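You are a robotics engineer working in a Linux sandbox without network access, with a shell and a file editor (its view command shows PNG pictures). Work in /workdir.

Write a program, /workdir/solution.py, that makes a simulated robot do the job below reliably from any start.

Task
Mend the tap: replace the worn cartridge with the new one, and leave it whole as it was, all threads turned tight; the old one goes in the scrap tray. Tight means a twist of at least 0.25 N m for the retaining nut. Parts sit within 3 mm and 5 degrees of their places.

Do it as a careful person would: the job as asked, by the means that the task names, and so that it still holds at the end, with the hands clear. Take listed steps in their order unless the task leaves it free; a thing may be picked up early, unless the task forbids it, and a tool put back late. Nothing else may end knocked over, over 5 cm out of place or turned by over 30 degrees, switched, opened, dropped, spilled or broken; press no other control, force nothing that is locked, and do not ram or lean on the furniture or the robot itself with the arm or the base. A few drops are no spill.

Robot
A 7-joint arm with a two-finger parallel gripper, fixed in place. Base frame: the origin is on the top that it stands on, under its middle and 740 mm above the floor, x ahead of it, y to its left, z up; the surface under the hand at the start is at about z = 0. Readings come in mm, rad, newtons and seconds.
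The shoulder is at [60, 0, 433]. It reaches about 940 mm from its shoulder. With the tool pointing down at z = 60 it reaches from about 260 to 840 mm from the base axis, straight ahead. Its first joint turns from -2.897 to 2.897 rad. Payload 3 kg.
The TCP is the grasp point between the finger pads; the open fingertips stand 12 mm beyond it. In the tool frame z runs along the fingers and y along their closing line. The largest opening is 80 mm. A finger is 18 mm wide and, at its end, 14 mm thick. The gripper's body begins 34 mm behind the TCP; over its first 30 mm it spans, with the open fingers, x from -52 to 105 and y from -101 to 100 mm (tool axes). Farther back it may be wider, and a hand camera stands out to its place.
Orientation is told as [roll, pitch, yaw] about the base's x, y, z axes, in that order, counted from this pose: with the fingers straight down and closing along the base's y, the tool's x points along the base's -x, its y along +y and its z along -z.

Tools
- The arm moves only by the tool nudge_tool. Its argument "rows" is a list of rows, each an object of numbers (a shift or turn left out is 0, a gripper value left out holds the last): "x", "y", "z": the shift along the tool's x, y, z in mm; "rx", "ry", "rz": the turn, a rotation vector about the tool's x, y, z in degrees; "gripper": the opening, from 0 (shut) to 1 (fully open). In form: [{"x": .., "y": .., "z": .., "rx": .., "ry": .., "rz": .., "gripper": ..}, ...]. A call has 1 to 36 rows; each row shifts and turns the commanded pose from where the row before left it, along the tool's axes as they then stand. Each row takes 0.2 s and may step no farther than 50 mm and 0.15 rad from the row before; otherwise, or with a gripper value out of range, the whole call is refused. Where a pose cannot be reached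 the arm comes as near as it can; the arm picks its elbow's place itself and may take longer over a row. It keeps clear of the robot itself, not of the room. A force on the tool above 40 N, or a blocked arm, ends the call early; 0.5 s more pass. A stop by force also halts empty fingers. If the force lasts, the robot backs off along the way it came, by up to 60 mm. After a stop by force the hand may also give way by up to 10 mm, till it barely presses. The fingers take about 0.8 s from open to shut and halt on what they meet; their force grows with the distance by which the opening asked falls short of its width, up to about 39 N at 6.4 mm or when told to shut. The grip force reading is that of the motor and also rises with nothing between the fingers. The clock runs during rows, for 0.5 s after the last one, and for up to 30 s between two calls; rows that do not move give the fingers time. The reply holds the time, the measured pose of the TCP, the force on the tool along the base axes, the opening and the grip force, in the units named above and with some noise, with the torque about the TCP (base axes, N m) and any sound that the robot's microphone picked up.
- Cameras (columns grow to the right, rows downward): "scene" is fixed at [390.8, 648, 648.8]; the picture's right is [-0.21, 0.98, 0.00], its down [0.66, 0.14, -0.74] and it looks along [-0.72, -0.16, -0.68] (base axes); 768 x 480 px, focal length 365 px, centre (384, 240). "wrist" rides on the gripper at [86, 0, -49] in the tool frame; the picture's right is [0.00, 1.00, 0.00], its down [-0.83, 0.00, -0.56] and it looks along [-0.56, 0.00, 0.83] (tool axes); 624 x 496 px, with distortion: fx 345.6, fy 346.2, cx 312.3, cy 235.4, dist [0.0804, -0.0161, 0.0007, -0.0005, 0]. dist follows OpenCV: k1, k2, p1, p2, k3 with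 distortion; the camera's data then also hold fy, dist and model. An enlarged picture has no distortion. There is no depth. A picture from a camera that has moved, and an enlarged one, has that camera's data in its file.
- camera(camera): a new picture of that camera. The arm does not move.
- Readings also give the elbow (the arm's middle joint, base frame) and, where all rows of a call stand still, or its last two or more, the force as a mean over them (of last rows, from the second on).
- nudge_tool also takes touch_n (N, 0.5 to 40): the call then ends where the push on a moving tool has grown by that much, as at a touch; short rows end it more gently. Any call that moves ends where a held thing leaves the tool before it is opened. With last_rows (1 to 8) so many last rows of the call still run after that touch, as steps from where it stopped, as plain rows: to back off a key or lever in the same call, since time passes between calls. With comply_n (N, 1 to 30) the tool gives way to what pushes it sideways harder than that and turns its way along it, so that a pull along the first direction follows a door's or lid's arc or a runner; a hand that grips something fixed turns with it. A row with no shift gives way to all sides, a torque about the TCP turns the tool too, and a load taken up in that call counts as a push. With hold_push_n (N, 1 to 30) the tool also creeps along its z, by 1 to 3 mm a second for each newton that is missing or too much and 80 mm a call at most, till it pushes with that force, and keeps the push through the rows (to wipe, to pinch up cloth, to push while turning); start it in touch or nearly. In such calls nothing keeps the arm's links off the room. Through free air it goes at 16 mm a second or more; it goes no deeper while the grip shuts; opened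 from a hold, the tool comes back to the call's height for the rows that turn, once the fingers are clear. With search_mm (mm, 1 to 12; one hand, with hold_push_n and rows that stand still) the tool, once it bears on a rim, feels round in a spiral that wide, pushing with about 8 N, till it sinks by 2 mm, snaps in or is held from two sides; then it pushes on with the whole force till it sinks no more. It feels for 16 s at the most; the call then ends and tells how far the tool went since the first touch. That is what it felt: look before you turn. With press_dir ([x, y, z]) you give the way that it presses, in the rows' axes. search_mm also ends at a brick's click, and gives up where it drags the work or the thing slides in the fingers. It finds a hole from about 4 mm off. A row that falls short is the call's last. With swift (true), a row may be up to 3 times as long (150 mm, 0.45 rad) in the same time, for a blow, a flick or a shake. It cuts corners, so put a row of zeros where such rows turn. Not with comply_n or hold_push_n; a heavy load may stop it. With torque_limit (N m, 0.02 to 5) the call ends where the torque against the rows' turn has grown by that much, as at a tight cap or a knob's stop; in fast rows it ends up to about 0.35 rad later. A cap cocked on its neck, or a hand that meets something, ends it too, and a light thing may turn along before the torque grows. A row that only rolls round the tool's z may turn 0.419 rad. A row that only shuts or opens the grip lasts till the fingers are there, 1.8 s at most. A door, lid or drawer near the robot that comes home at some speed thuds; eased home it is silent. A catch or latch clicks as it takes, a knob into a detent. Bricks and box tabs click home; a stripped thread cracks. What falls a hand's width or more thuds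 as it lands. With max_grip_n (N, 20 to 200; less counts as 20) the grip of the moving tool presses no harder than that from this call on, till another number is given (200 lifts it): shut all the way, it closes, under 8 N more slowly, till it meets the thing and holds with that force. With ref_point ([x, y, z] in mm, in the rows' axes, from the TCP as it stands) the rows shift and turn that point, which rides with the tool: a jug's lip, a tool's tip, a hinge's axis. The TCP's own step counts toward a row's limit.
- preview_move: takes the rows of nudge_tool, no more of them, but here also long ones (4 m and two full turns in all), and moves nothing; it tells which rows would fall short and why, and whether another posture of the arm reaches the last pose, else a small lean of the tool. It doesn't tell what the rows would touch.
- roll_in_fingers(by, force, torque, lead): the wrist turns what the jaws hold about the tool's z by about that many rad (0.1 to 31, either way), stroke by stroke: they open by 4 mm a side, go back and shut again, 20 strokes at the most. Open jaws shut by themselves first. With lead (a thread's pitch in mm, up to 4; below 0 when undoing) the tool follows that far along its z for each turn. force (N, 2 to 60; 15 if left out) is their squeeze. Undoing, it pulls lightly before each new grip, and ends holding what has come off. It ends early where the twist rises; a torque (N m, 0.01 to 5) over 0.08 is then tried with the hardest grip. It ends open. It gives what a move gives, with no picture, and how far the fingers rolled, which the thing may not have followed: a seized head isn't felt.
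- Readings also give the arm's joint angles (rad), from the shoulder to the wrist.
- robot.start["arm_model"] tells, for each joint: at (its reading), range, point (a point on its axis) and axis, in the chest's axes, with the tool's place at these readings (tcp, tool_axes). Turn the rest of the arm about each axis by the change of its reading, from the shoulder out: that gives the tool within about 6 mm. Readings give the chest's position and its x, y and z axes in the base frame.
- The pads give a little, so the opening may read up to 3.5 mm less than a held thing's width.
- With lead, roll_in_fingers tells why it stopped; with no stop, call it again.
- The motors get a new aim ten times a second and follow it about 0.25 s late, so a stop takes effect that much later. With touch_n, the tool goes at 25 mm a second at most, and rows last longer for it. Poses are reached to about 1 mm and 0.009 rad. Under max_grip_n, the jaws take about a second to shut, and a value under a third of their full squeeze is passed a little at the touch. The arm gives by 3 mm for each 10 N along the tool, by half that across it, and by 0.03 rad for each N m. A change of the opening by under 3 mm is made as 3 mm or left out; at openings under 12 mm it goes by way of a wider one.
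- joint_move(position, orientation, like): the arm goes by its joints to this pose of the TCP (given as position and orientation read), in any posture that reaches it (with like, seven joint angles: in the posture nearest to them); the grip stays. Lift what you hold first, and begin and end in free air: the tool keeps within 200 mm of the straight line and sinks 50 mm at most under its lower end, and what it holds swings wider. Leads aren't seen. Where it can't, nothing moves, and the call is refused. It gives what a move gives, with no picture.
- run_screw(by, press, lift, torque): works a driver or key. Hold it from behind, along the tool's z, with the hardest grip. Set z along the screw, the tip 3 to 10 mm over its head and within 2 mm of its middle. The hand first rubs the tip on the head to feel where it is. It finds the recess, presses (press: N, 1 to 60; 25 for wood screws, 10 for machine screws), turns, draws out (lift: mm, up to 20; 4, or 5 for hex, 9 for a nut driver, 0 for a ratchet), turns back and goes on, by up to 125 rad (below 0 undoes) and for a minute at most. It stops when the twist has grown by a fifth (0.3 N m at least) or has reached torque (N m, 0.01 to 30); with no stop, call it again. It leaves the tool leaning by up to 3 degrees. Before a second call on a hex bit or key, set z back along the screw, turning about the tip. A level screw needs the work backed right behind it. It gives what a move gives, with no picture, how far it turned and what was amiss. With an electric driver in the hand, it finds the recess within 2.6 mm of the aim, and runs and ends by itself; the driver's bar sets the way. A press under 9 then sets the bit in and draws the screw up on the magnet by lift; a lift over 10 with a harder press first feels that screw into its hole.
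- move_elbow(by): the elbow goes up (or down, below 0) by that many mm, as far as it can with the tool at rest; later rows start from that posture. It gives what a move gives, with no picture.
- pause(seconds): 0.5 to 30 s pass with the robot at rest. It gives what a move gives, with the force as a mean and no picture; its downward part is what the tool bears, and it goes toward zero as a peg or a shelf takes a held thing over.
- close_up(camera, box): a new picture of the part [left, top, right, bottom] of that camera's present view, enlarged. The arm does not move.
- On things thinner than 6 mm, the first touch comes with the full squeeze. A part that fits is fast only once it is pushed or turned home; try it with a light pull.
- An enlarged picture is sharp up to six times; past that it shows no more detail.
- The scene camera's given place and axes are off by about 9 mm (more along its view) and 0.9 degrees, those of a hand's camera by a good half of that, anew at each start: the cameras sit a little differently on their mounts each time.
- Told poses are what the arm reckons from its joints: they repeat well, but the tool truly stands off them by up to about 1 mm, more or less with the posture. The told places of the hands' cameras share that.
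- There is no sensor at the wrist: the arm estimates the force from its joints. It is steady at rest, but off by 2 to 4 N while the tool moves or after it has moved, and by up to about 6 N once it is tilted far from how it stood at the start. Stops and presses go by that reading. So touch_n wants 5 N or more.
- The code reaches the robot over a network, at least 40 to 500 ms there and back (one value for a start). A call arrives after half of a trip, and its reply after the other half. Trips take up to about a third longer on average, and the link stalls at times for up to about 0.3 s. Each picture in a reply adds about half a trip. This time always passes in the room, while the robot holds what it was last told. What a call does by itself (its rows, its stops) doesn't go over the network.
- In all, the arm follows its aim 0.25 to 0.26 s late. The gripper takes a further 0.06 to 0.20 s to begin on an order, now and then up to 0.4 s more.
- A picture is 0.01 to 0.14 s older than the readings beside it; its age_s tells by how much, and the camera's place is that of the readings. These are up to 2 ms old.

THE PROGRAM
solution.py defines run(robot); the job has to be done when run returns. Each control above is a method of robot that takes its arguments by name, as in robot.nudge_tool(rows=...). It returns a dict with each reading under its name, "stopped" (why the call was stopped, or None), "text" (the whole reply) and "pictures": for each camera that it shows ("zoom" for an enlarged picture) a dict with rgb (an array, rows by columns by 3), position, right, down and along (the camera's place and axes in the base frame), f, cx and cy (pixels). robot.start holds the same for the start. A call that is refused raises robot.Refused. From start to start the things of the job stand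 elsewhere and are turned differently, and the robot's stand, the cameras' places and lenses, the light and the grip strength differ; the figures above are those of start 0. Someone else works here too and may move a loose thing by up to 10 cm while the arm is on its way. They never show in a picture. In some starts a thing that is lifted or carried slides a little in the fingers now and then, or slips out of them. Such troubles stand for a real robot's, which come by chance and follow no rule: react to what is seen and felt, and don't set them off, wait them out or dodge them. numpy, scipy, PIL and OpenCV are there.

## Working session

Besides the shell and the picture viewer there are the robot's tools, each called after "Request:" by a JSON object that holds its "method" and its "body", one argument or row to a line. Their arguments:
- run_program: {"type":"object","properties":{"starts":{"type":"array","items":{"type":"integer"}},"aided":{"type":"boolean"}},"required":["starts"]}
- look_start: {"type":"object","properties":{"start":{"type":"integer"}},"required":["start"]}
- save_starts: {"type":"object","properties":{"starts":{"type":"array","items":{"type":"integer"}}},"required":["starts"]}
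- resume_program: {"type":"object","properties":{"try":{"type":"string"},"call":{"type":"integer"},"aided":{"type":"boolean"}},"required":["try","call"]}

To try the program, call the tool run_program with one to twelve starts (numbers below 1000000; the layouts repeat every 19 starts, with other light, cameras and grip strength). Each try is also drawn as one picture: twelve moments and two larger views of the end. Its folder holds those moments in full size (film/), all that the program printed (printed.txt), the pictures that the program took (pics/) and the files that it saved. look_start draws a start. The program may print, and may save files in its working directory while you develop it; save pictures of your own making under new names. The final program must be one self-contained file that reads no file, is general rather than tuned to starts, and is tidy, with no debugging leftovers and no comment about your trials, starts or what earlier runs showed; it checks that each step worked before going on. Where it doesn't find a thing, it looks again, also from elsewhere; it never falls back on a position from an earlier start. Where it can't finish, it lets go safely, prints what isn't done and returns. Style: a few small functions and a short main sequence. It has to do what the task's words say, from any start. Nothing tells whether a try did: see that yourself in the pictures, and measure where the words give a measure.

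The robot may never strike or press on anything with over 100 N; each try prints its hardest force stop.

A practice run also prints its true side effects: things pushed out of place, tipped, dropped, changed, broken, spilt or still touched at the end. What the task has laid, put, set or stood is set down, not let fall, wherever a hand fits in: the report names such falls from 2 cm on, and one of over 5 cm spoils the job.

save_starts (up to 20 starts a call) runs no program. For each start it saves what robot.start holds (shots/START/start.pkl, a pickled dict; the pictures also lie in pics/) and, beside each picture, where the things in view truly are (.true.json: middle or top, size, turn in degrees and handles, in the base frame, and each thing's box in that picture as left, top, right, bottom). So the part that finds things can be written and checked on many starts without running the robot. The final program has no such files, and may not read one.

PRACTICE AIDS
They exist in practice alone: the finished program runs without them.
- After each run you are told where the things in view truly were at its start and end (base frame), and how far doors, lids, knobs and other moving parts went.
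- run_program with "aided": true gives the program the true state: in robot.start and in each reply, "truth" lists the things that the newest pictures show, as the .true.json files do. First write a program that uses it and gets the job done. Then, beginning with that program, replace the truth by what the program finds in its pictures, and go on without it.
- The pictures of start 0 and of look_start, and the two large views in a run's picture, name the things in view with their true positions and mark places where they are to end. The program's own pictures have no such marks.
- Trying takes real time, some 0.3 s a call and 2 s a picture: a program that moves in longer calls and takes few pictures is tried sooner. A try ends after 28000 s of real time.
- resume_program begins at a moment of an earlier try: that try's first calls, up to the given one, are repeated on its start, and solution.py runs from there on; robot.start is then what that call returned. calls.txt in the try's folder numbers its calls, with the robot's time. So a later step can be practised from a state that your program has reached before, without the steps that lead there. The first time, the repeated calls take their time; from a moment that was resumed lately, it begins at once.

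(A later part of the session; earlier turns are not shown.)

```bash
cd /workdir && cat src/b_vision.py
```

```text
# ---------------------------------------------------------------- pictures

class View:
    """A picture of the hand's camera, with the error of its mount (shift, turn) taken out."""

    def __init__(self, picture, mount):
        self.picture, self.rgb, self.f = picture, picture["rgb"].astype(np.float32), picture["f"]
        self.centre, self.known_edges = np.array([picture["cx"], picture["cy"]]), {}
        self.remount(mount)

    def remount(self, mount):
        told = np.array([self.picture[axis] for axis in ("right", "down", "along")], float)
        self.eye = np.array(self.picture["position"]) + mount[:3] @ told
        self.axes = Rotation.from_rotvec(mount[3:], degrees=True).as_matrix() @ told
        return self

    def project(self, points):
        seen = (points - self.eye) @ self.axes.T
        return self.centre + self.f * seen[..., :2] / np.maximum(seen[..., 2:], 1)

    def scale(self, point):
        """Pixels to the mm at a point."""
        return self.f / ((point - self.eye) @ self.axes[2])

    def sample(self, image, points, outside=0):
        pixels = self.project(points).astype(np.float32)
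        return cv2.remap(image, pixels, None, cv2.INTER_LINEAR, borderValue=(outside,) * 4)

    def edges(self, blur):
        """The products xx, xy and yy of the picture's slopes, summed over its colours."""
        blur = 1.2 ** round(np.log(max(blur, 1)) / np.log(1.2))
        if blur not in self.known_edges:
            smooth = cv2.GaussianBlur(np.log(self.rgb + 20), (0, 0), blur)
            x, y = (cv2.Sobel(smooth, -1, *order) * (blur / 8) for order in ((1, 0), (0, 1)))
            self.known_edges[blur] = np.dstack([(a * b).sum(2) for a, b in ((x, x), (x, y), (y, y))])
        return self.known_edges[blur]

    def tints(self):
        """Red over green and green over blue, as logarithms: shade hardly changes them."""
        return -np.diff(np.log(cv2.GaussianBlur(self.rgb, (0, 0), 1) + 4), axis=2)

    def changes(self, earlier):
        """1 where the picture differs from an earlier one that was taken from the same place."""
        pixels = np.dstack(np.meshgrid(*map(range, self.rgb.shape[1::-1])))
        points = self.eye + np.pad(pixels - self.centre, ((0, 0), (0, 0), (0, 1)), constant_values=self.f) @ self.axes
        before, now = np.log(earlier.sample(earlier.rgb, points) + 20), np.log(cv2.blur(self.rgb, (2, 2)) + 20)
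        return np.float32(np.maximum(now - cv2.dilate(before, None), cv2.erode(before, None) - now).max(2) > .2)


def level_grid(centre, half, step):
    span = np.arange(-half, half + step / 2, step)
    return np.stack(np.broadcast_arrays(centre[0] + span[:, None], centre[1] + span, centre[2]), -1)


def disc(outer, inner=-1):
    """A filter that takes the mean between two radii, given in cells."""
    distance = np.hypot(*np.mgrid[-int(outer):int(outer) + 1, -int(outer):int(outer) + 1])
    inside = (distance <= outer) & (distance > inner)
    return (inside / inside.sum()).astype(np.float32)


def peaks(score, apart, least):
    """Cells of the local maxima above least, the best first."""
    cells = np.argwhere((score == ndimage.maximum_filter(score, apart)) & (score > least))
    return cells[np.argsort(-score[tuple(cells.T)])]


def dot_middle(colour, cell, step):
    """The middle of a dot to a fraction of a cell, from a circle fitted to its edge."""
    rays, radii = heading(np.arange(0, 360, 10)), np.arange(1.2, 3.3, .05)
    for _ in range(3):
        spokes = ndimage.map_coordinates(colour, (cell + rays[:, None] * radii[:, None] / step).T, order=1)
        fall = np.clip(-np.diff(spokes, axis=0), 0, None) ** 3 + 1e-9
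        edge = (radii[1:] + radii[:-1]) / 2 @ fall / fall.sum(0)
        circle = least_squares(lambda c: rays @ c[:2] + c[2] - edge, [0, 0, 2.2], loss="soft_l1", f_scale=.05)
        cell = cell + circle.x[:2] / step
    return cell


def find_dots(view, centre, half):
    """The lever's red and blue dot on the level of centre, or None."""
    step = .2 if half < 40 else .4
    grid = level_grid(centre, half, step)
    red, green, blue = cv2.split(cv2.GaussianBlur(view.sample(view.rgb, grid), (0, 0), 1))
    colours, found = (red - (green + blue) / 2, blue - (red + green) / 2), []
    for colour in colours:
        around = cv2.dilate(colour, np.uint8(disc(3.9 / step, 3.4 / step) > 0))
        score = cv2.filter2D(colour, -1, disc(1.8 / step)) - around
        found.append([(score[tuple(cell)], cell) for cell in peaks(score, int(3 / step), 10)[:20]])
    pairs = [(min(a, b), p, q) for (a, p), (b, q) in product(*found) if abs(np.hypot(*(p - q)) * step - 8) < 1.5]
    if not pairs:
        return None
    cells = max(pairs, key=lambda pair: pair[0])[1:]
    return np.array([grid[0, 0] + np.r_[dot_middle(colour, cell, step) * step, 0]
                     for colour, cell in zip(colours, cells)])


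# ---------------------------------------------------------------- fitting a part's edges to a picture

def strokes(part, eye):
    """Short lines (from, to) along the edges and contours of a part that the eye can see, in the part's frame."""
    mesh = part.mesh[:-1, :-1]
    facing = (part.normals * (eye - mesh)).sum(-1) > 0
    lines = [part.lines]
    for axis, ends in enumerate((part.mesh[:-1, 1:], part.mesh[1:, :-1])):
        contour = (facing != np.roll(facing, 1, axis)) & (np.hypot(mesh[..., 0], mesh[..., 1]) > 5)
        lines.append([mesh[contour], ends[contour]])
    lines = np.concatenate(lines, 1)
    rays = eye - lines.mean(0)
    steps = np.r_[np.arange(1, 10), np.arange(10, 70, 2)][:, None, None] / np.linalg.norm(rays, axis=1, keepdims=True)
    return lines[:, ~part.inside(lines.mean(0) + steps * rays).any(0)]


def slopes(edges, pixels, ends):
    """The squared slope of a picture at some pixels, across and along the strokes with these ends."""
    xx, xy, yy = cv2.split(cv2.remap(edges, np.float32(pixels), None, cv2.INTER_LINEAR))
    x, y = heading(bearing(ends[1] - ends[0])).T
    lengthwise = np.maximum(xx * x * x + 2 * xy * x * y + yy * y * y, 0)
    return np.maximum(xx + yy - lengthwise, 0) + 1e-4, lengthwise + 1e-4


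def agreement(view, part, frames, blur, every=1):
    """How well each of a part's strokes lies on an edge, for each of some frames that are turned alike."""
    middle = frames[len(frames) // 2]
    lines = strokes(part, carry(np.linalg.inv(middle), view.eye))[:, ::every]
    edges = view.edges(blur * view.scale(middle[:3, 3]))
    across, lengthwise = slopes(edges, view.project(carry(frames, lines.mean(0))), view.project(carry(middle, lines)))
    return np.log(across / lengthwise)


def fit(views, part, guess, pivot, spread):
    """How well a part fits at best, and its frame then. A guess is moved by about spread in the pivot's axes."""
    def placed(offsets):
        return pivot @ frame(offsets * np.array(spread)) @ np.linalg.inv(pivot) @ guess

    def score(offsets, blur):
        return np.mean([agreement(view, part, placed(offsets), blur).mean(1) for view in views], 0)

    offset, cloud, chance = np.zeros(6), np.eye(6) / 4, np.random.default_rng(0)
    for blur, count in zip(np.repeat([.9, .5, .3], 3), [2000] + [300] * 8):
        offsets = np.insert(chance.multivariate_normal(offset, cloud, count), count // 2, offset, 0)
        best = offsets[np.argsort(.05 * (offsets ** 2).sum(1) - score(offsets, blur))[:25]]
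        offset, cloud = best.mean(0), 2 * np.cov(best.T)
    for reach in (.6, .45, .3, .3):
        gauges = [nearest_edges(view, part, placed(offset), reach) for view in views]
        offset = least_squares(lambda o: np.concatenate([o] + [gauge(placed(o)) / .15 for gauge in gauges]),
                               offset, loss="soft_l1").x
    return score(offset[None], .2)[0], placed(offset)


def nearest_edges(view, part, matrix, reach):
    """Find the edge beside each stroke; gives a function that tells for a frame how far (mm) they lie off them."""
    lines, scale = strokes(part, carry(np.linalg.inv(matrix), view.eye)), view.scale(matrix[:3, 3])
    ends, steps = view.project(carry(matrix, lines)), np.linspace(-1, 1, 21)[:, None] * max(2.5, reach * scale)
    normal = heading(bearing(ends[1] - ends[0]) + 90)
    across, lengthwise = slopes(view.edges(1.2), ends.mean(0) + steps[..., None] * normal, ends)
    peak = (across / across.max(0)) ** 6
    found = ends.mean(0) + normal * ((steps * peak).sum(0) / peak.sum(0))[:, None]
    weight = np.clip(np.log(across.max(0) / lengthwise.max(0)) / 3, 0, 1) * (across.argmax(0) % 20 > 0) / scale
    return lambda moved: ((view.project(carry(moved, lines.mean(0))) - found) * normal).sum(1) * weight


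def scan(views, part, matrix, shifts, blur=1.5):
    """The best of some shifts of a frame: its rough score, and the shifted frame."""
    frames = np.tile(matrix, (len(shifts), 1, 1))
    frames[:, :3, 3] += shifts
    scores = sum(each.mean(1) * each.shape[1] ** .2 for each in
                 (agreement(view, part, frames, blur, 1 + int(1.5 * blur)) for view in views))
    return scores.max(), frames[scores.argmax()]


def best_roll(views, part, matrix, blur, yaws=range(0, 360, 5)):
    """The best turn of a keyed part about its own axis: its rough score, and the turned frame."""
    shifts = lattice((-blur, 0, blur), (-blur, 0, blur), [0])
    return max((scan(views, part, matrix @ frame(posed([0, 0, 0], yaw)), shifts, blur) for yaw in yaws), key=itemgetter(0))


def recognise(views, part, place, shifts):
    """Try a part in every attitude, resting at some shifts from a place; gives its best fit."""
    def refined(matrix):
        return fit(views, part, matrix, matrix @ along(part.height / 2), [3, 3, 3, 6 * part.keyed, 9, 9])

    body, rough, guesses = replace(part, boxes=(), dots=()), [], []
    for matrix in frame(posed([0, 0, 0], 137.5 * np.arange(251), np.degrees(np.arccos(np.linspace(1, -1, 251))))):
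        matrix[:3, 3] = place - np.r_[matrix[:2, 2] * part.height / 2, (part.body @ matrix[2, :3]).min()]
        rough.append(scan(views, body, matrix, shifts))
    for _, matrix in sorted(rough, key=itemgetter(0), reverse=True):
        if len(guesses) < 12 and all((abs(matrix - other)[:3, 2:] > [.3, 8]).any() for other in guesses):
            guesses.append(matrix)
    if not part.keyed:
        return max(map(refined, guesses[:6]), key=itemgetter(0))
    rough = sorted((best_roll(views, part, matrix, 1.5) for matrix in guesses), key=itemgetter(0))
    _, matrix = max((refined(matrix) for _, matrix in rough[-6:]), key=itemgetter(0))
    return refined(best_roll(views, part, matrix, .4)[1])
```

```bash
cd /workdir && cat src/c_hand.py src/d_bench.py
```

```text
# ---------------------------------------------------------------- the arm

SHOULDER = np.array([60, 0, 433])
HIGH = 235                      # TCP height at which the empty hand travels
FOLDED = 218                    # the wrist comes no nearer to the shoulder
WRIST_RANGE = (-100, 190)       # the hand's yaw, counted from the arm's direction
TOOL_AXES = np.array([-1, 1, -1])
ROW_KEYS = ("x", "y", "z", "rx", "ry", "rz")
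CAMERA_PLACE = np.array([-86, 0, 49])
CAMERA_AXES = np.array([[0, 1, 0], [.8261, 0, .5636], [.5636, 0, -.8261]])
HAND_BOXES = ((-24, 24, 0, 101, 34), (0, 44, 0, 45, 34), (-32, 58, 0, 45, 52), (-105, 0, 0, 14, 46),
              (-45, 58, 0, 101, 100), (-100, 100, 0, 100, 175))    # x from, to, half width from, to, z from


def reach_of(place):
    return length(place[..., :2] - SHOULDER[:2])


def direction_of(place):
    return bearing(place[..., :2] - SHOULDER[:2])


def round_shoulder(radius, direction, z):
    return np.r_[SHOULDER[:2] + radius * heading(direction), z]


def wrist_turn(pose):
    """How far a pose of the hand turns the wrist from the middle of its range."""
    return wrap(pose[..., 3] - direction_of(pose) - np.mean(WRIST_RANGE))


def facing(place, yaw):
    """The yaw nearest to this one that the wrist allows at a place."""
    turn = wrist_turn(posed(place[:3], yaw))
    return yaw - turn + np.clip(turn, -135, 135)


def within_range(pose):
    """The same pose, with its yaw counted from the middle of the wrist's range."""
    return np.r_[pose[:3], direction_of(pose) + np.mean(WRIST_RANGE) + wrist_turn(pose), pose[4:]]


def posture(pose):
    """With the elbow up: the wrist's place from the shoulder, its roll and its bend at a pose of the hand."""
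    axes = (frame(pose) @ frame(posed([0, 0, 0], direction_of(pose) - pose[..., 3])))[..., :3, :3]
    roll = np.zeros(pose.shape[:-1])
    for _ in range(5):
        wrist = pose[..., :3] - SHOULDER + 210 * axes[..., 2] - 88 * np.einsum("...ij,...j", axes[..., :2], heading(roll))
        stretch = length(wrist)
        fold = np.arccos(np.minimum((stretch ** 2 + 393 ** 2 - 327 ** 2) / (2 * 393 * stretch), 1))
        rise = np.arcsin(wrist[..., 2] / stretch) - fold - .21
        forearm = np.append(heading(bearing(wrist)) * np.cos(rise)[..., None], np.sin(rise)[..., None], -1)
        ahead, aside, up = np.einsum("...i,...ij->j...", forearm, axes)
        roll = np.degrees(np.arctan2(aside, np.maximum(ahead, .15)))
    return wrist, roll, np.sign(ahead) * np.degrees(np.arccos(np.clip(-up, -1, 1)))


def strain(pose):
    """How near a pose of the hand comes to the limits of the arm: past 1 the arm swings its elbow out, or falls short."""
    wrist, roll, bend = posture(pose)
    return np.max([(length(wrist) - 540) / 162, 1 + (FOLDED - length(wrist)) / 100, (10 - bend) / 41, (bend - 120) / 50,
                   abs(wrap(bearing(wrist) - direction_of(pose))) / 60, abs(roll) / 80,
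                   abs(wrist_turn(pose) - roll) / (np.ptp(WRIST_RANGE) / 2)], 0)


def kept_off(poses):
    """Some poses, moved out from the shoulder where the arm does not fold so far."""
    wrist, outward = posture(poses)[0], heading(direction_of(poses))
    ahead = (wrist[..., :2] * outward).sum(-1)
    lack = np.sqrt(np.maximum((FOLDED + 1) ** 2 - length(wrist) ** 2 + ahead ** 2, 0)) - ahead
    return np.concatenate([poses[..., :2] + outward * np.maximum(lack, 0)[..., None], poses[..., 2:]], -1)


def hand_boxes(part=None):
    """Boxes, open upward, that hold the hand when its fingers stand open round a part, or are shut."""
    inner = part.radius + 3 if part else -4
    return np.array(((-10, 10, inner, inner + 19, -12), (-11, 11, inner, inner + 28, 12)) + HAND_BOXES)


def room(points, frames, boxes):
    """How far some points stay outside the hand's boxes, for each of its frames."""
    rooms = []
    for some in np.array_split(np.linalg.inv(frames), len(frames) // 100 + 1):
        x, y, z = np.float32(carry(some, points).T)
        rooms.append(np.min([np.max([back - x, x - front, inner - abs(y), abs(y) - outer, bottom - z], 0).min(0, initial=99)
                             for back, front, inner, outer, bottom in np.float32(boxes)], 0))
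    return np.concatenate(rooms)


def lowest(frames, boxes):
    """The height that the ground may have under the fingertips, and under the hand's body with a margin."""
    corners = [lattice((back, front), (-outer, outer), [bottom - 5 * (bottom > 0)]) for back, front, _, outer, bottom in boxes]
    return carry(frames, np.vstack(corners))[..., 2].min(-1)


def ease(points, poses, boxes):
    """How well the hand gets to each of some poses, from above and then along its fingers; below 0 it does not."""
    above = np.vstack([raised(backed(poses, 60), by) for by in (50, 140)])
    above[:, 2] = np.minimum(above[:, 2], HIGH + 40)
    ways = np.vstack([poses, backed(poses, 60), kept_off(above)])
    near = points[length(points[:, :2] - poses[:, :2].mean(0)) < 300]
    spare = np.minimum(room(near, frame(ways), boxes) - 3, 80 * (1 - strain(ways)))
    return spare.reshape(4, -1).min(0, initial=20)


def rows_along(path):
    """The rows that take the tool from each pose of a path to the next."""
    steps = np.linalg.inv(frame(path[:-1])) @ frame(path[1:])
    turns = Rotation.from_matrix(steps[:, :3, :3]).as_rotvec(degrees=True)
    return [dict(zip(ROW_KEYS, row)) for row in np.c_[steps[:, :3, 3] * TOOL_AXES, turns * TOOL_AXES].tolist()]


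class Hand:
    """The arm, its gripper and its camera.

    pose and frame tell where the hand is, and aim where it has been sent to. load is the width
    of the part that it holds, held the part's frame in the hand, and high the height at which
    it travels. The pictures tell its place more truly than the readings do, so the readings are
    corrected by the offsets that the last pictures showed.
    """

    def __init__(self, robot):
        self.robot, self.mount, self.offsets = robot, np.zeros(6), [np.zeros(3)]
        self.load, self.held, self.high, self.heard = None, None, HIGH, ""
        self.read(robot.start)
        self.first, self.aim = self.take(robot.start["pictures"]["wrist"]), self.pose

    def read(self, reply):
        self.joints, self.gap, self.twist = reply["joint angles"], reply["finger_gap"], reply["torque"][2]
        self.told = np.array(reply["position"])
        self.heard += str(reply.get("heard", ""))
        self.stand(Rotation.from_euler("xyz", reply["orientation"]).as_matrix(),
                   self.told + np.mean(self.offsets[-3:], 0))

    def stand(self, axes, place):
        self.frame = np.vstack([np.c_[axes, place], [0, 0, 0, 1]])
        self.pose = pose_of(self.frame, np.degrees(self.joints[0] + self.joints[2] - self.joints[6]))

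    def take(self, picture):
        """Learn the hand's place from a picture; gives its view and the hand's frame."""
        axes = np.array([picture[axis] for axis in ("right", "down", "along")]).T @ CAMERA_AXES
        self.stand(axes, picture["position"] - axes @ CAMERA_PLACE)
        self.offsets.append(self.pose[:3] - self.told)
        return View(picture, self.mount), self.frame

    def look(self, point=None, half=0):
        """The camera's whole view, or an enlarged one of half mm to each side of a point."""
        view, then = self.first
        size = np.array(view.rgb.shape[1::-1])
        middle = reach = size / 2
        if point is not None:
            point = carry(then @ np.linalg.inv(self.frame), point)
            reach = np.clip(size * half * view.scale(point) / size[1], size / 20, size / 2)
            middle = np.clip(view.remount(self.mount).project(point), reach, size - reach)
        box = np.r_[middle - reach, middle + reach].round().astype(int).tolist()
        return self.take(self.robot.close_up(camera="wrist", box=box)["pictures"]["zoom"])[0]

    def command(self, control, goal, **arguments):
        """Call a control that is to end at goal; tells why it was stopped, if it was."""
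        try:
            reply = control(**arguments)
        except self.robot.Refused as refusal:
            raise Trouble(f"a move was refused: {refusal}")
        self.read(reply)
        astray = reply["stopped"] or length(self.pose - goal) > 5
        self.aim = self.pose.copy() if astray else goal + (self.pose - goal) / 3
        if self.load and (self.gap < self.load - 4 or "left the tool" in str(reply["stopped"])):
            raise Trouble("a part slipped out of the fingers")
        return reply["stopped"]

    def follow(self, path, **options):
        path = np.vstack([path[0], kept_off(path[1:])])
        for first in range(0, len(path) - 1, 36):
            piece = path[first:first + 37]
            stopped = self.command(self.robot.nudge_tool, piece[-1], rows=rows_along(piece), **options)
            if stopped:
                return stopped
        return None

    def steps_to(self, goal, step, turn=7.5):
        way = goal - self.aim
        return int(max(length(way[:3]) / step, length(way[3:]) / turn)) + 2

    def line(self, goal, step=30, **options):
        return self.follow(np.linspace(self.aim, goal, self.steps_to(goal, step)), **options)

    def rise(self, by, step=30, **options):
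        return self.line(raised(self.aim, by), step, **options)

    def clear(self):
        """Go straight up to where the hand is clear of the work."""
        if self.aim[2] < self.high - 3 and self.rise(self.high - self.aim[2], 25):
            raise Trouble("the hand was stopped on its way up")

    def reach(self, goal):
        """Go to a pose in free air."""
        for _ in range(3):
            if self.line(goal):
                break
            if length(self.pose - kept_off(goal)) < 2.5:
                return
        raise Trouble("the arm did not get to a place")

    def arc(self, goal):
        """A path round the shoulder."""
        ends = [np.r_[reach_of(pose), direction_of(pose), pose[2:]] for pose in (self.aim, goal)]
        return np.array([np.r_[round_shoulder(*pose[:3]), pose[3:]] for pose in np.linspace(*ends, self.steps_to(goal, 33))])

    def swing(self, goal):
        if self.follow(self.arc(goal)):
            raise Trouble("the arm was stopped on its way")
        if length(self.pose - kept_off(goal)) > 3:
            self.reach(goal)

    def can_reach(self, goal):
        """Whether the arm can swing over a goal and come down to it."""
        goal = within_range(goal)
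        before = backed(goal, 60)
        arc = kept_off(self.arc(np.r_[before[:2], max(HIGH, before[2]), before[3:]]))
        with suppress(self.robot.Refused):
            return "would fall short" not in self.robot.preview_move(rows=rows_along([*arc[:-1:3], arc[-1], before, goal]))
        return False

    def travel(self, goal):
        """Rise, swing round the shoulder over everything, and end over the goal."""
        self.clear()
        if max(abs(self.joints[2]), abs(self.joints[4])) > 1.3 and tilt(self.frame) < 10:
            self.unwind()
        elif abs(self.joints[2]) > .5:
            self.command(self.robot.move_elbow, self.aim, by=150)
        self.swing(within_range(raised(goal, max(self.high - goal[2], 0))))

    def unwind(self):
        """Turn a twisted arm back, at a place where the upper arm stands upright."""
        direction = direction_of(self.pose)
        goal = posed(round_shoulder(480, direction, 300), direction + 45)
        self.swing(goal)
        like = [np.radians(direction), 0, 0, self.joints[3], 0, self.joints[5], np.radians(-45)]
        self.command(self.robot.joint_move, goal, position=goal[:3].tolist(), like=np.array(like).tolist(),
                     orientation=[0, 0, float(np.radians(wrap(goal[3])))])

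    def roll(self, angle, step=22, **options):
        """Turn about the upright fingers; a positive angle is counter-clockwise seen from above."""
        count = min(int(abs(angle) / step) + 1, 36)
        goal, rows = self.aim + [0, 0, 0, angle, 0, 0], [{"rz": float(-angle / count)}] * count
        return self.command(self.robot.nudge_tool, goal, rows=rows, **options)

    def fingers(self, gap):
        self.command(self.robot.nudge_tool, self.aim, rows=[{"gripper": float(min(gap / 80, 1))}, {"x": 0}])

    def shut(self, part):
        self.fingers(0)
        if abs(self.gap + 1 - 2 * part.radius) > 3:
            raise Trouble(f"the fingers missed the {part.name}")
        self.load = self.gap

    def release(self):
        self.load, self.high = None, HIGH
        self.fingers(self.gap + 16)


# ---------------------------------------------------------------- finding the things on the table

CELL = 5
FLOOR_PLAN = level_grid([100, 0, 0], 900, CELL)
WITHIN_REACH = abs(reach_of(FLOOR_PLAN) - 550) < 330
DOT_HEIGHT = LEVER.seat + LEVER.dots[0][2]
TRAY_FLOOR, BLOCK_TOP, TRAY_SIZE = 4, 30, (113, 153)
MOUNT_VIEWS = ((45, 0, 0, 290), (45, 70, 0, 250), (-45, 0, 60, 300), (-45, 0, 0, 230), (0, 0, 0, 205),
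               (90, 50, 0, 225), (135, 0, -60, 300), (135, 0, 0, 230), (170, 0, 0, 205))  # turn, ahead, left, z
TAP_POINTS = np.vstack([
    lattice(np.linspace(-55, 55, 15), np.linspace(-68, 68, 19), [BLOCK_TOP]), lattice((-12, 0, 12), (-90, -79, 79, 90), [7]),
    lathe(np.array([(26, z) for z in range(40, 105, 8)] + [(21, 117)]))[:, ::4].reshape(-1, 3),
    lattice(range(28, 117, 8), (-12, 0, 12), (39, 51, 63)) @ [[1, 0, .25], [0, 1, 0], [0, 0, 1]]])
TRAY_POINTS = np.vstack([lattice(np.linspace(-75, 75, 21), (-55, -51, 51, 55), [28]),
                         lattice((-75, -71, 71, 75), np.linspace(-55, 55, 15), [28])])


def seen_from_above(view, image, z):
    """An image of a view laid on the floor plan at a height; NaN where the view does not reach."""
    return view.sample(image, FLOOR_PLAN + [0, 0, z], outside=np.nan)


def look_round(hand, direction):
    """Views to all four sides from high over the table."""
    for turn in (-90, 0, 90, 180):
        hand.travel(posed(round_shoulder(430, direction, 375), direction + turn))
        yield hand.look()


def is_blue(red, yellow):
    """Whether tints, counted from the table's, are those of the new cartridge."""
    return (red < -.3) & (yellow < -.4)


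def wood_blocks(view):
    """Places that are browner than the table around them, as the tap's block is."""
    red, yellow = cv2.split(seen_from_above(view, view.tints(), 30))
    seen = np.float32(np.isfinite(red) & (red < .55))
    brown = np.nan_to_num(np.clip(np.minimum(red + .08, yellow), .1, .45)) * seen

    def mean(*radii):
        weights = disc(*np.divide(radii, CELL))
        share = cv2.filter2D(seen, -1, weights)
        return np.where(share > .3, cv2.filter2D(brown, -1, weights) / np.maximum(share, .3), np.nan)

    score = np.nan_to_num(mean(60) - mean(130, 90)) * WITHIN_REACH
    return [FLOOR_PLAN[tuple(cell)] for cell in peaks(score, 25, .04)[:3]]


def search_tap(hand):
    """Look round until a wooden block with the lever's dots over it shows; gives their middle."""
    for direction in direction_of(hand.pose) * np.array([1, .6, .2]) + [0, 15, -15]:
        for view in look_round(hand, np.clip(direction, -120, 110)):
            for place in wood_blocks(view):
                top = place + [0, 0, DOT_HEIGHT]
                dots = find_dots(hand.look(top, 105), top, 100)
                if dots is not None and find_dots(hand.look(dots[0], 40), dots[0], 15) is not None:
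                    return dots.mean(0)
    raise Trouble("the tap was not found")


def calibrate(hand, top):
    """Look at the dots from all round to fit the camera's mount; gives the tap's axis and its spout's way."""
    sightings, direction = [], direction_of(top)
    for number, (turn, ahead, left, z) in enumerate(MOUNT_VIEWS):
        pose = posed(carry(frame(posed([*top[:2], 0], direction + turn)), [ahead, left, z]), direction + turn)
        hand.swing(pose)
        view = hand.look(top, 40)
        dots = find_dots(view, top, 28)
        if dots is not None:
            sightings.append((view, view.project(dots)))
            top, spout = dots.mean(0), bearing(dots[1] - dots[0]) - 90
        if len(sightings) < .6 * number:
            raise Trouble("the lever could not be measured")

    def misses(guess):
        dots = carry(frame(posed([*guess[6:8], LEVER.seat], guess[8])), np.array(LEVER.dots))
        return np.ravel([(view.remount(guess[:6]).project(dots) - seen) / view.scale(top) for view, seen in sightings])

    best = least_squares(misses, np.r_[np.zeros(6), top[:2], spout], loss="soft_l1", f_scale=.3)
    if np.median(abs(best.fun)) > .5:
        raise Trouble("the views of the lever do not agree")
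    hand.mount = best.x[:6]
    return posed([*best.x[6:8], 0], best.x[8])


def distance_from(place):
    return length(FLOOR_PLAN[..., :2] - place[:2])


def read_off(plan, places):
    """What a map on the floor plan holds at some places."""
    cells = np.clip((places - FLOOR_PLAN[0, 0])[..., :2] / CELL, 0, len(plan) - 1).astype(int)
    return plan[cells[..., 0], cells[..., 1]]


class Bench:
    """What is known of the table: the poses of the tap and the tray, and where it is bare.

    places has the frame of each part where it was last known, lost the parts that have to be
    looked for, and tried the poses that the hand has gone to in the present step.
    """

    def __init__(self, hand):
        self.hand, self.tap = hand, calibrate(hand, search_tap(hand))
        self.surveys, self.bare = {}, np.zeros(FLOOR_PLAN.shape[:2], bool)
        self.places, self.lost, self.tried = {part: self.home(part) for part in PARTS}, {NEW}, []
        for direction in direction_of(self.tap) + np.array([0, 20, -20]):
            views = self.survey(direction)
            trays, cartridges = self.trays(views), self.cartridges(views)
            if trays and cartridges:
                self.tray, self.places[NEW] = trays[0], frame(posed([*cartridges[0], 0]))
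                return
        raise Trouble("the scrap tray or the new cartridge was not found")

    def home(self, part):
        return frame(raised(self.tap, part.seat))

    def survey(self, direction):
        """Look round once more and note where the table is bare; gives all views so far.

        What is large and not bare lies past the table's edge if it is ahead of the tap, and elsewhere may be tall.
        """
        self.surveys[direction] = list(look_round(self.hand, direction))
        views, around = sum(self.surveys.values(), []), abs(distance_from(self.tap) - 150) < 40
        self.tint = np.nanmedian([seen_from_above(view, view.tints(), 0)[around] for view in views], axis=(0, 1))
        for view in views:
            bare = np.float32(length(view.tints() - self.tint) < .08)
            self.bare |= ndimage.binary_opening(seen_from_above(view, bare, 0) > .9, iterations=2)
        large = ndimage.binary_opening(~self.bare, disc(85 / CELL) > 0, border_value=1)
        large = ndimage.binary_dilation(large, iterations=25 // CELL, mask=~self.bare)
        ahead = (FLOOR_PLAN[..., :2] - self.tap[:2]) @ heading(self.tap[3]) > 120
        self.edge, self.tall = ndimage.distance_transform_edt(~(large & ahead)) * CELL, large & ~ahead
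        return views

    def patches(self, views, coloured, z, size):
        """Where views show a colour with bare table about it, the strongest first; and the maps of that colour."""
        maps = [np.nan_to_num(seen_from_above(view, np.float32(coloured(*cv2.split(view.tints() - self.tint))), z))
                for view in views]
        near_table = ndimage.distance_transform_edt(~self.bare) * CELL < 40 + size
        score = np.max([ndimage.gaussian_filter(shown, size / CELL) for shown in maps], 0) * near_table * WITHIN_REACH
        return [FLOOR_PLAN[tuple(cell)][:2] for cell in peaks(score, 15, .3)], maps

    def cartridges(self, views):
        return self.patches(views, is_blue, 22, 12)[0]

    def trays(self, views):
        """Poses of the red patches that show whole, well under the camera and in the tray's size."""
        places, maps = self.patches(views, lambda red, yellow: red > .5, 22, 35)
        found = []
        for place, (view, red) in product(places, zip(views, maps)):
            shown = ndimage.binary_opening(red > .5, iterations=2) & (distance_from(place) < 120)
            middle, sides, yaw = cv2.minAreaRect(np.float32(FLOOR_PLAN[shown][:, :2]))
            misfit = length(np.sort(sides) - TRAY_SIZE)
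            if misfit < 22 and shown.sum() * CELL ** 2 > .75 * np.prod(TRAY_SIZE) and length(middle - view.eye[:2]) < view.eye[2]:
                found.append((misfit, posed([*middle, 0], yaw + 90 * (sides[1] > sides[0]))))
        return [pose for _, pose in sorted(found, key=itemgetter(0))]

    def glance(self):
        """Take a picture and note where it shows the tray and the new cartridge; tells if it shows the tray."""
        view = self.hand.look()
        trays = [tray for tray in self.trays([view]) if length(tray[:2] - self.tray[:2]) < 200]
        if trays:
            self.tray = trays[0]
        if NEW in self.lost:
            last = self.places[NEW][:2, 3]
            found = [place for place in self.cartridges([view]) if length(place - view.eye[:2]) < 300]
            if found and min(length(found - last)) > 30:
                self.places[NEW] = frame(posed([*min(found, key=lambda place: length(place - last)), 0]))
        return bool(trays)

    def changed_places(self, part):
        """Places on the table that look other than they first did, but for those of the other loose parts."""
        maps = [seen_from_above(view, view.changes(earlier), 20) for direction, views in self.surveys.items()
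                for earlier, view in zip(views, look_round(self.hand, direction))]
        change = ndimage.gaussian_filter(np.nansum(maps, 0) / (np.isfinite(maps).sum(0) + .3), 8 / CELL) * WITHIN_REACH
        change *= ndimage.distance_transform_edt(~self.bare) * CELL < 85
        for other, matrix in self.places.items():
            change *= (other is part) | (distance_from(matrix[:3, 3]) > 45)
        merit = np.where(change > .35, change - distance_from(self.places[part][:3, 3]) / 800, -np.inf)
        while np.isfinite(merit.max()):
            place = FLOOR_PLAN.reshape(-1, 3)[merit.argmax()]
            merit[distance_from(place) < 45] = -np.inf
            yield place

    def obstacles(self, but):
        """Points on all that stands on the table, but for one part."""
        heights = ndimage.distance_transform_edt(self.tall) * CELL * 2.5
        heights[(abs(FLOOR_PLAN[..., :2] - [-27, 47]) < 180).all(-1)] = 110     # the robot's stand
        slopes = (FLOOR_PLAN + heights[..., None] * [0, 0, 1])[::2, ::2].reshape(-1, 3)
        fixed = [slopes[abs(slopes[:, 2] - 135) < 135], carry(frame(self.tap), TAP_POINTS), carry(frame(self.tray), TRAY_POINTS)]
        return np.vstack(fixed + [carry(matrix, part.skin[::3]) for part, matrix in self.places.items() if part is not but])

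    def doubt(self, poses):
        """How often the hand has been near each of some poses in vain."""
        return sum((length(poses[:, :3] - tried[:3]) < 20) & (abs(wrap(poses - tried))[:, 3:] < [25, 12, 12]).all(1)
                   for tried in self.tried)

    def free_spots(self, part):
        """Places on the bare table, near the tap and away from the edge, the best to carry a part to first."""
        border, far = ndimage.distance_transform_edt(self.bare) * CELL, distance_from(self.tap)
        usable = (border > part.radius + 12) & (self.edge > 85) & (far < 450) & (distance_from(self.tray) > 90)
        usable &= (FLOOR_PLAN[..., :2] % 15 == FLOOR_PLAN[0, 0, :2] % 15).all(-1)
        merit = .25 * np.minimum(border, 70) - .1 * far + .2 * np.minimum(distance_from(self.places[NEW][:3, 3]), 130)
        merit += .12 * np.minimum(reach_of(FLOOR_PLAN), 440) + .5 * np.minimum(self.edge, 190 if part is LEVER else 110)
        way = np.linspace(self.tap[:3], FLOOR_PLAN[usable], 12)
        return FLOOR_PLAN[usable][np.argsort(-merit[usable] - 15 * read_off(self.bare, way).mean(0))]
```

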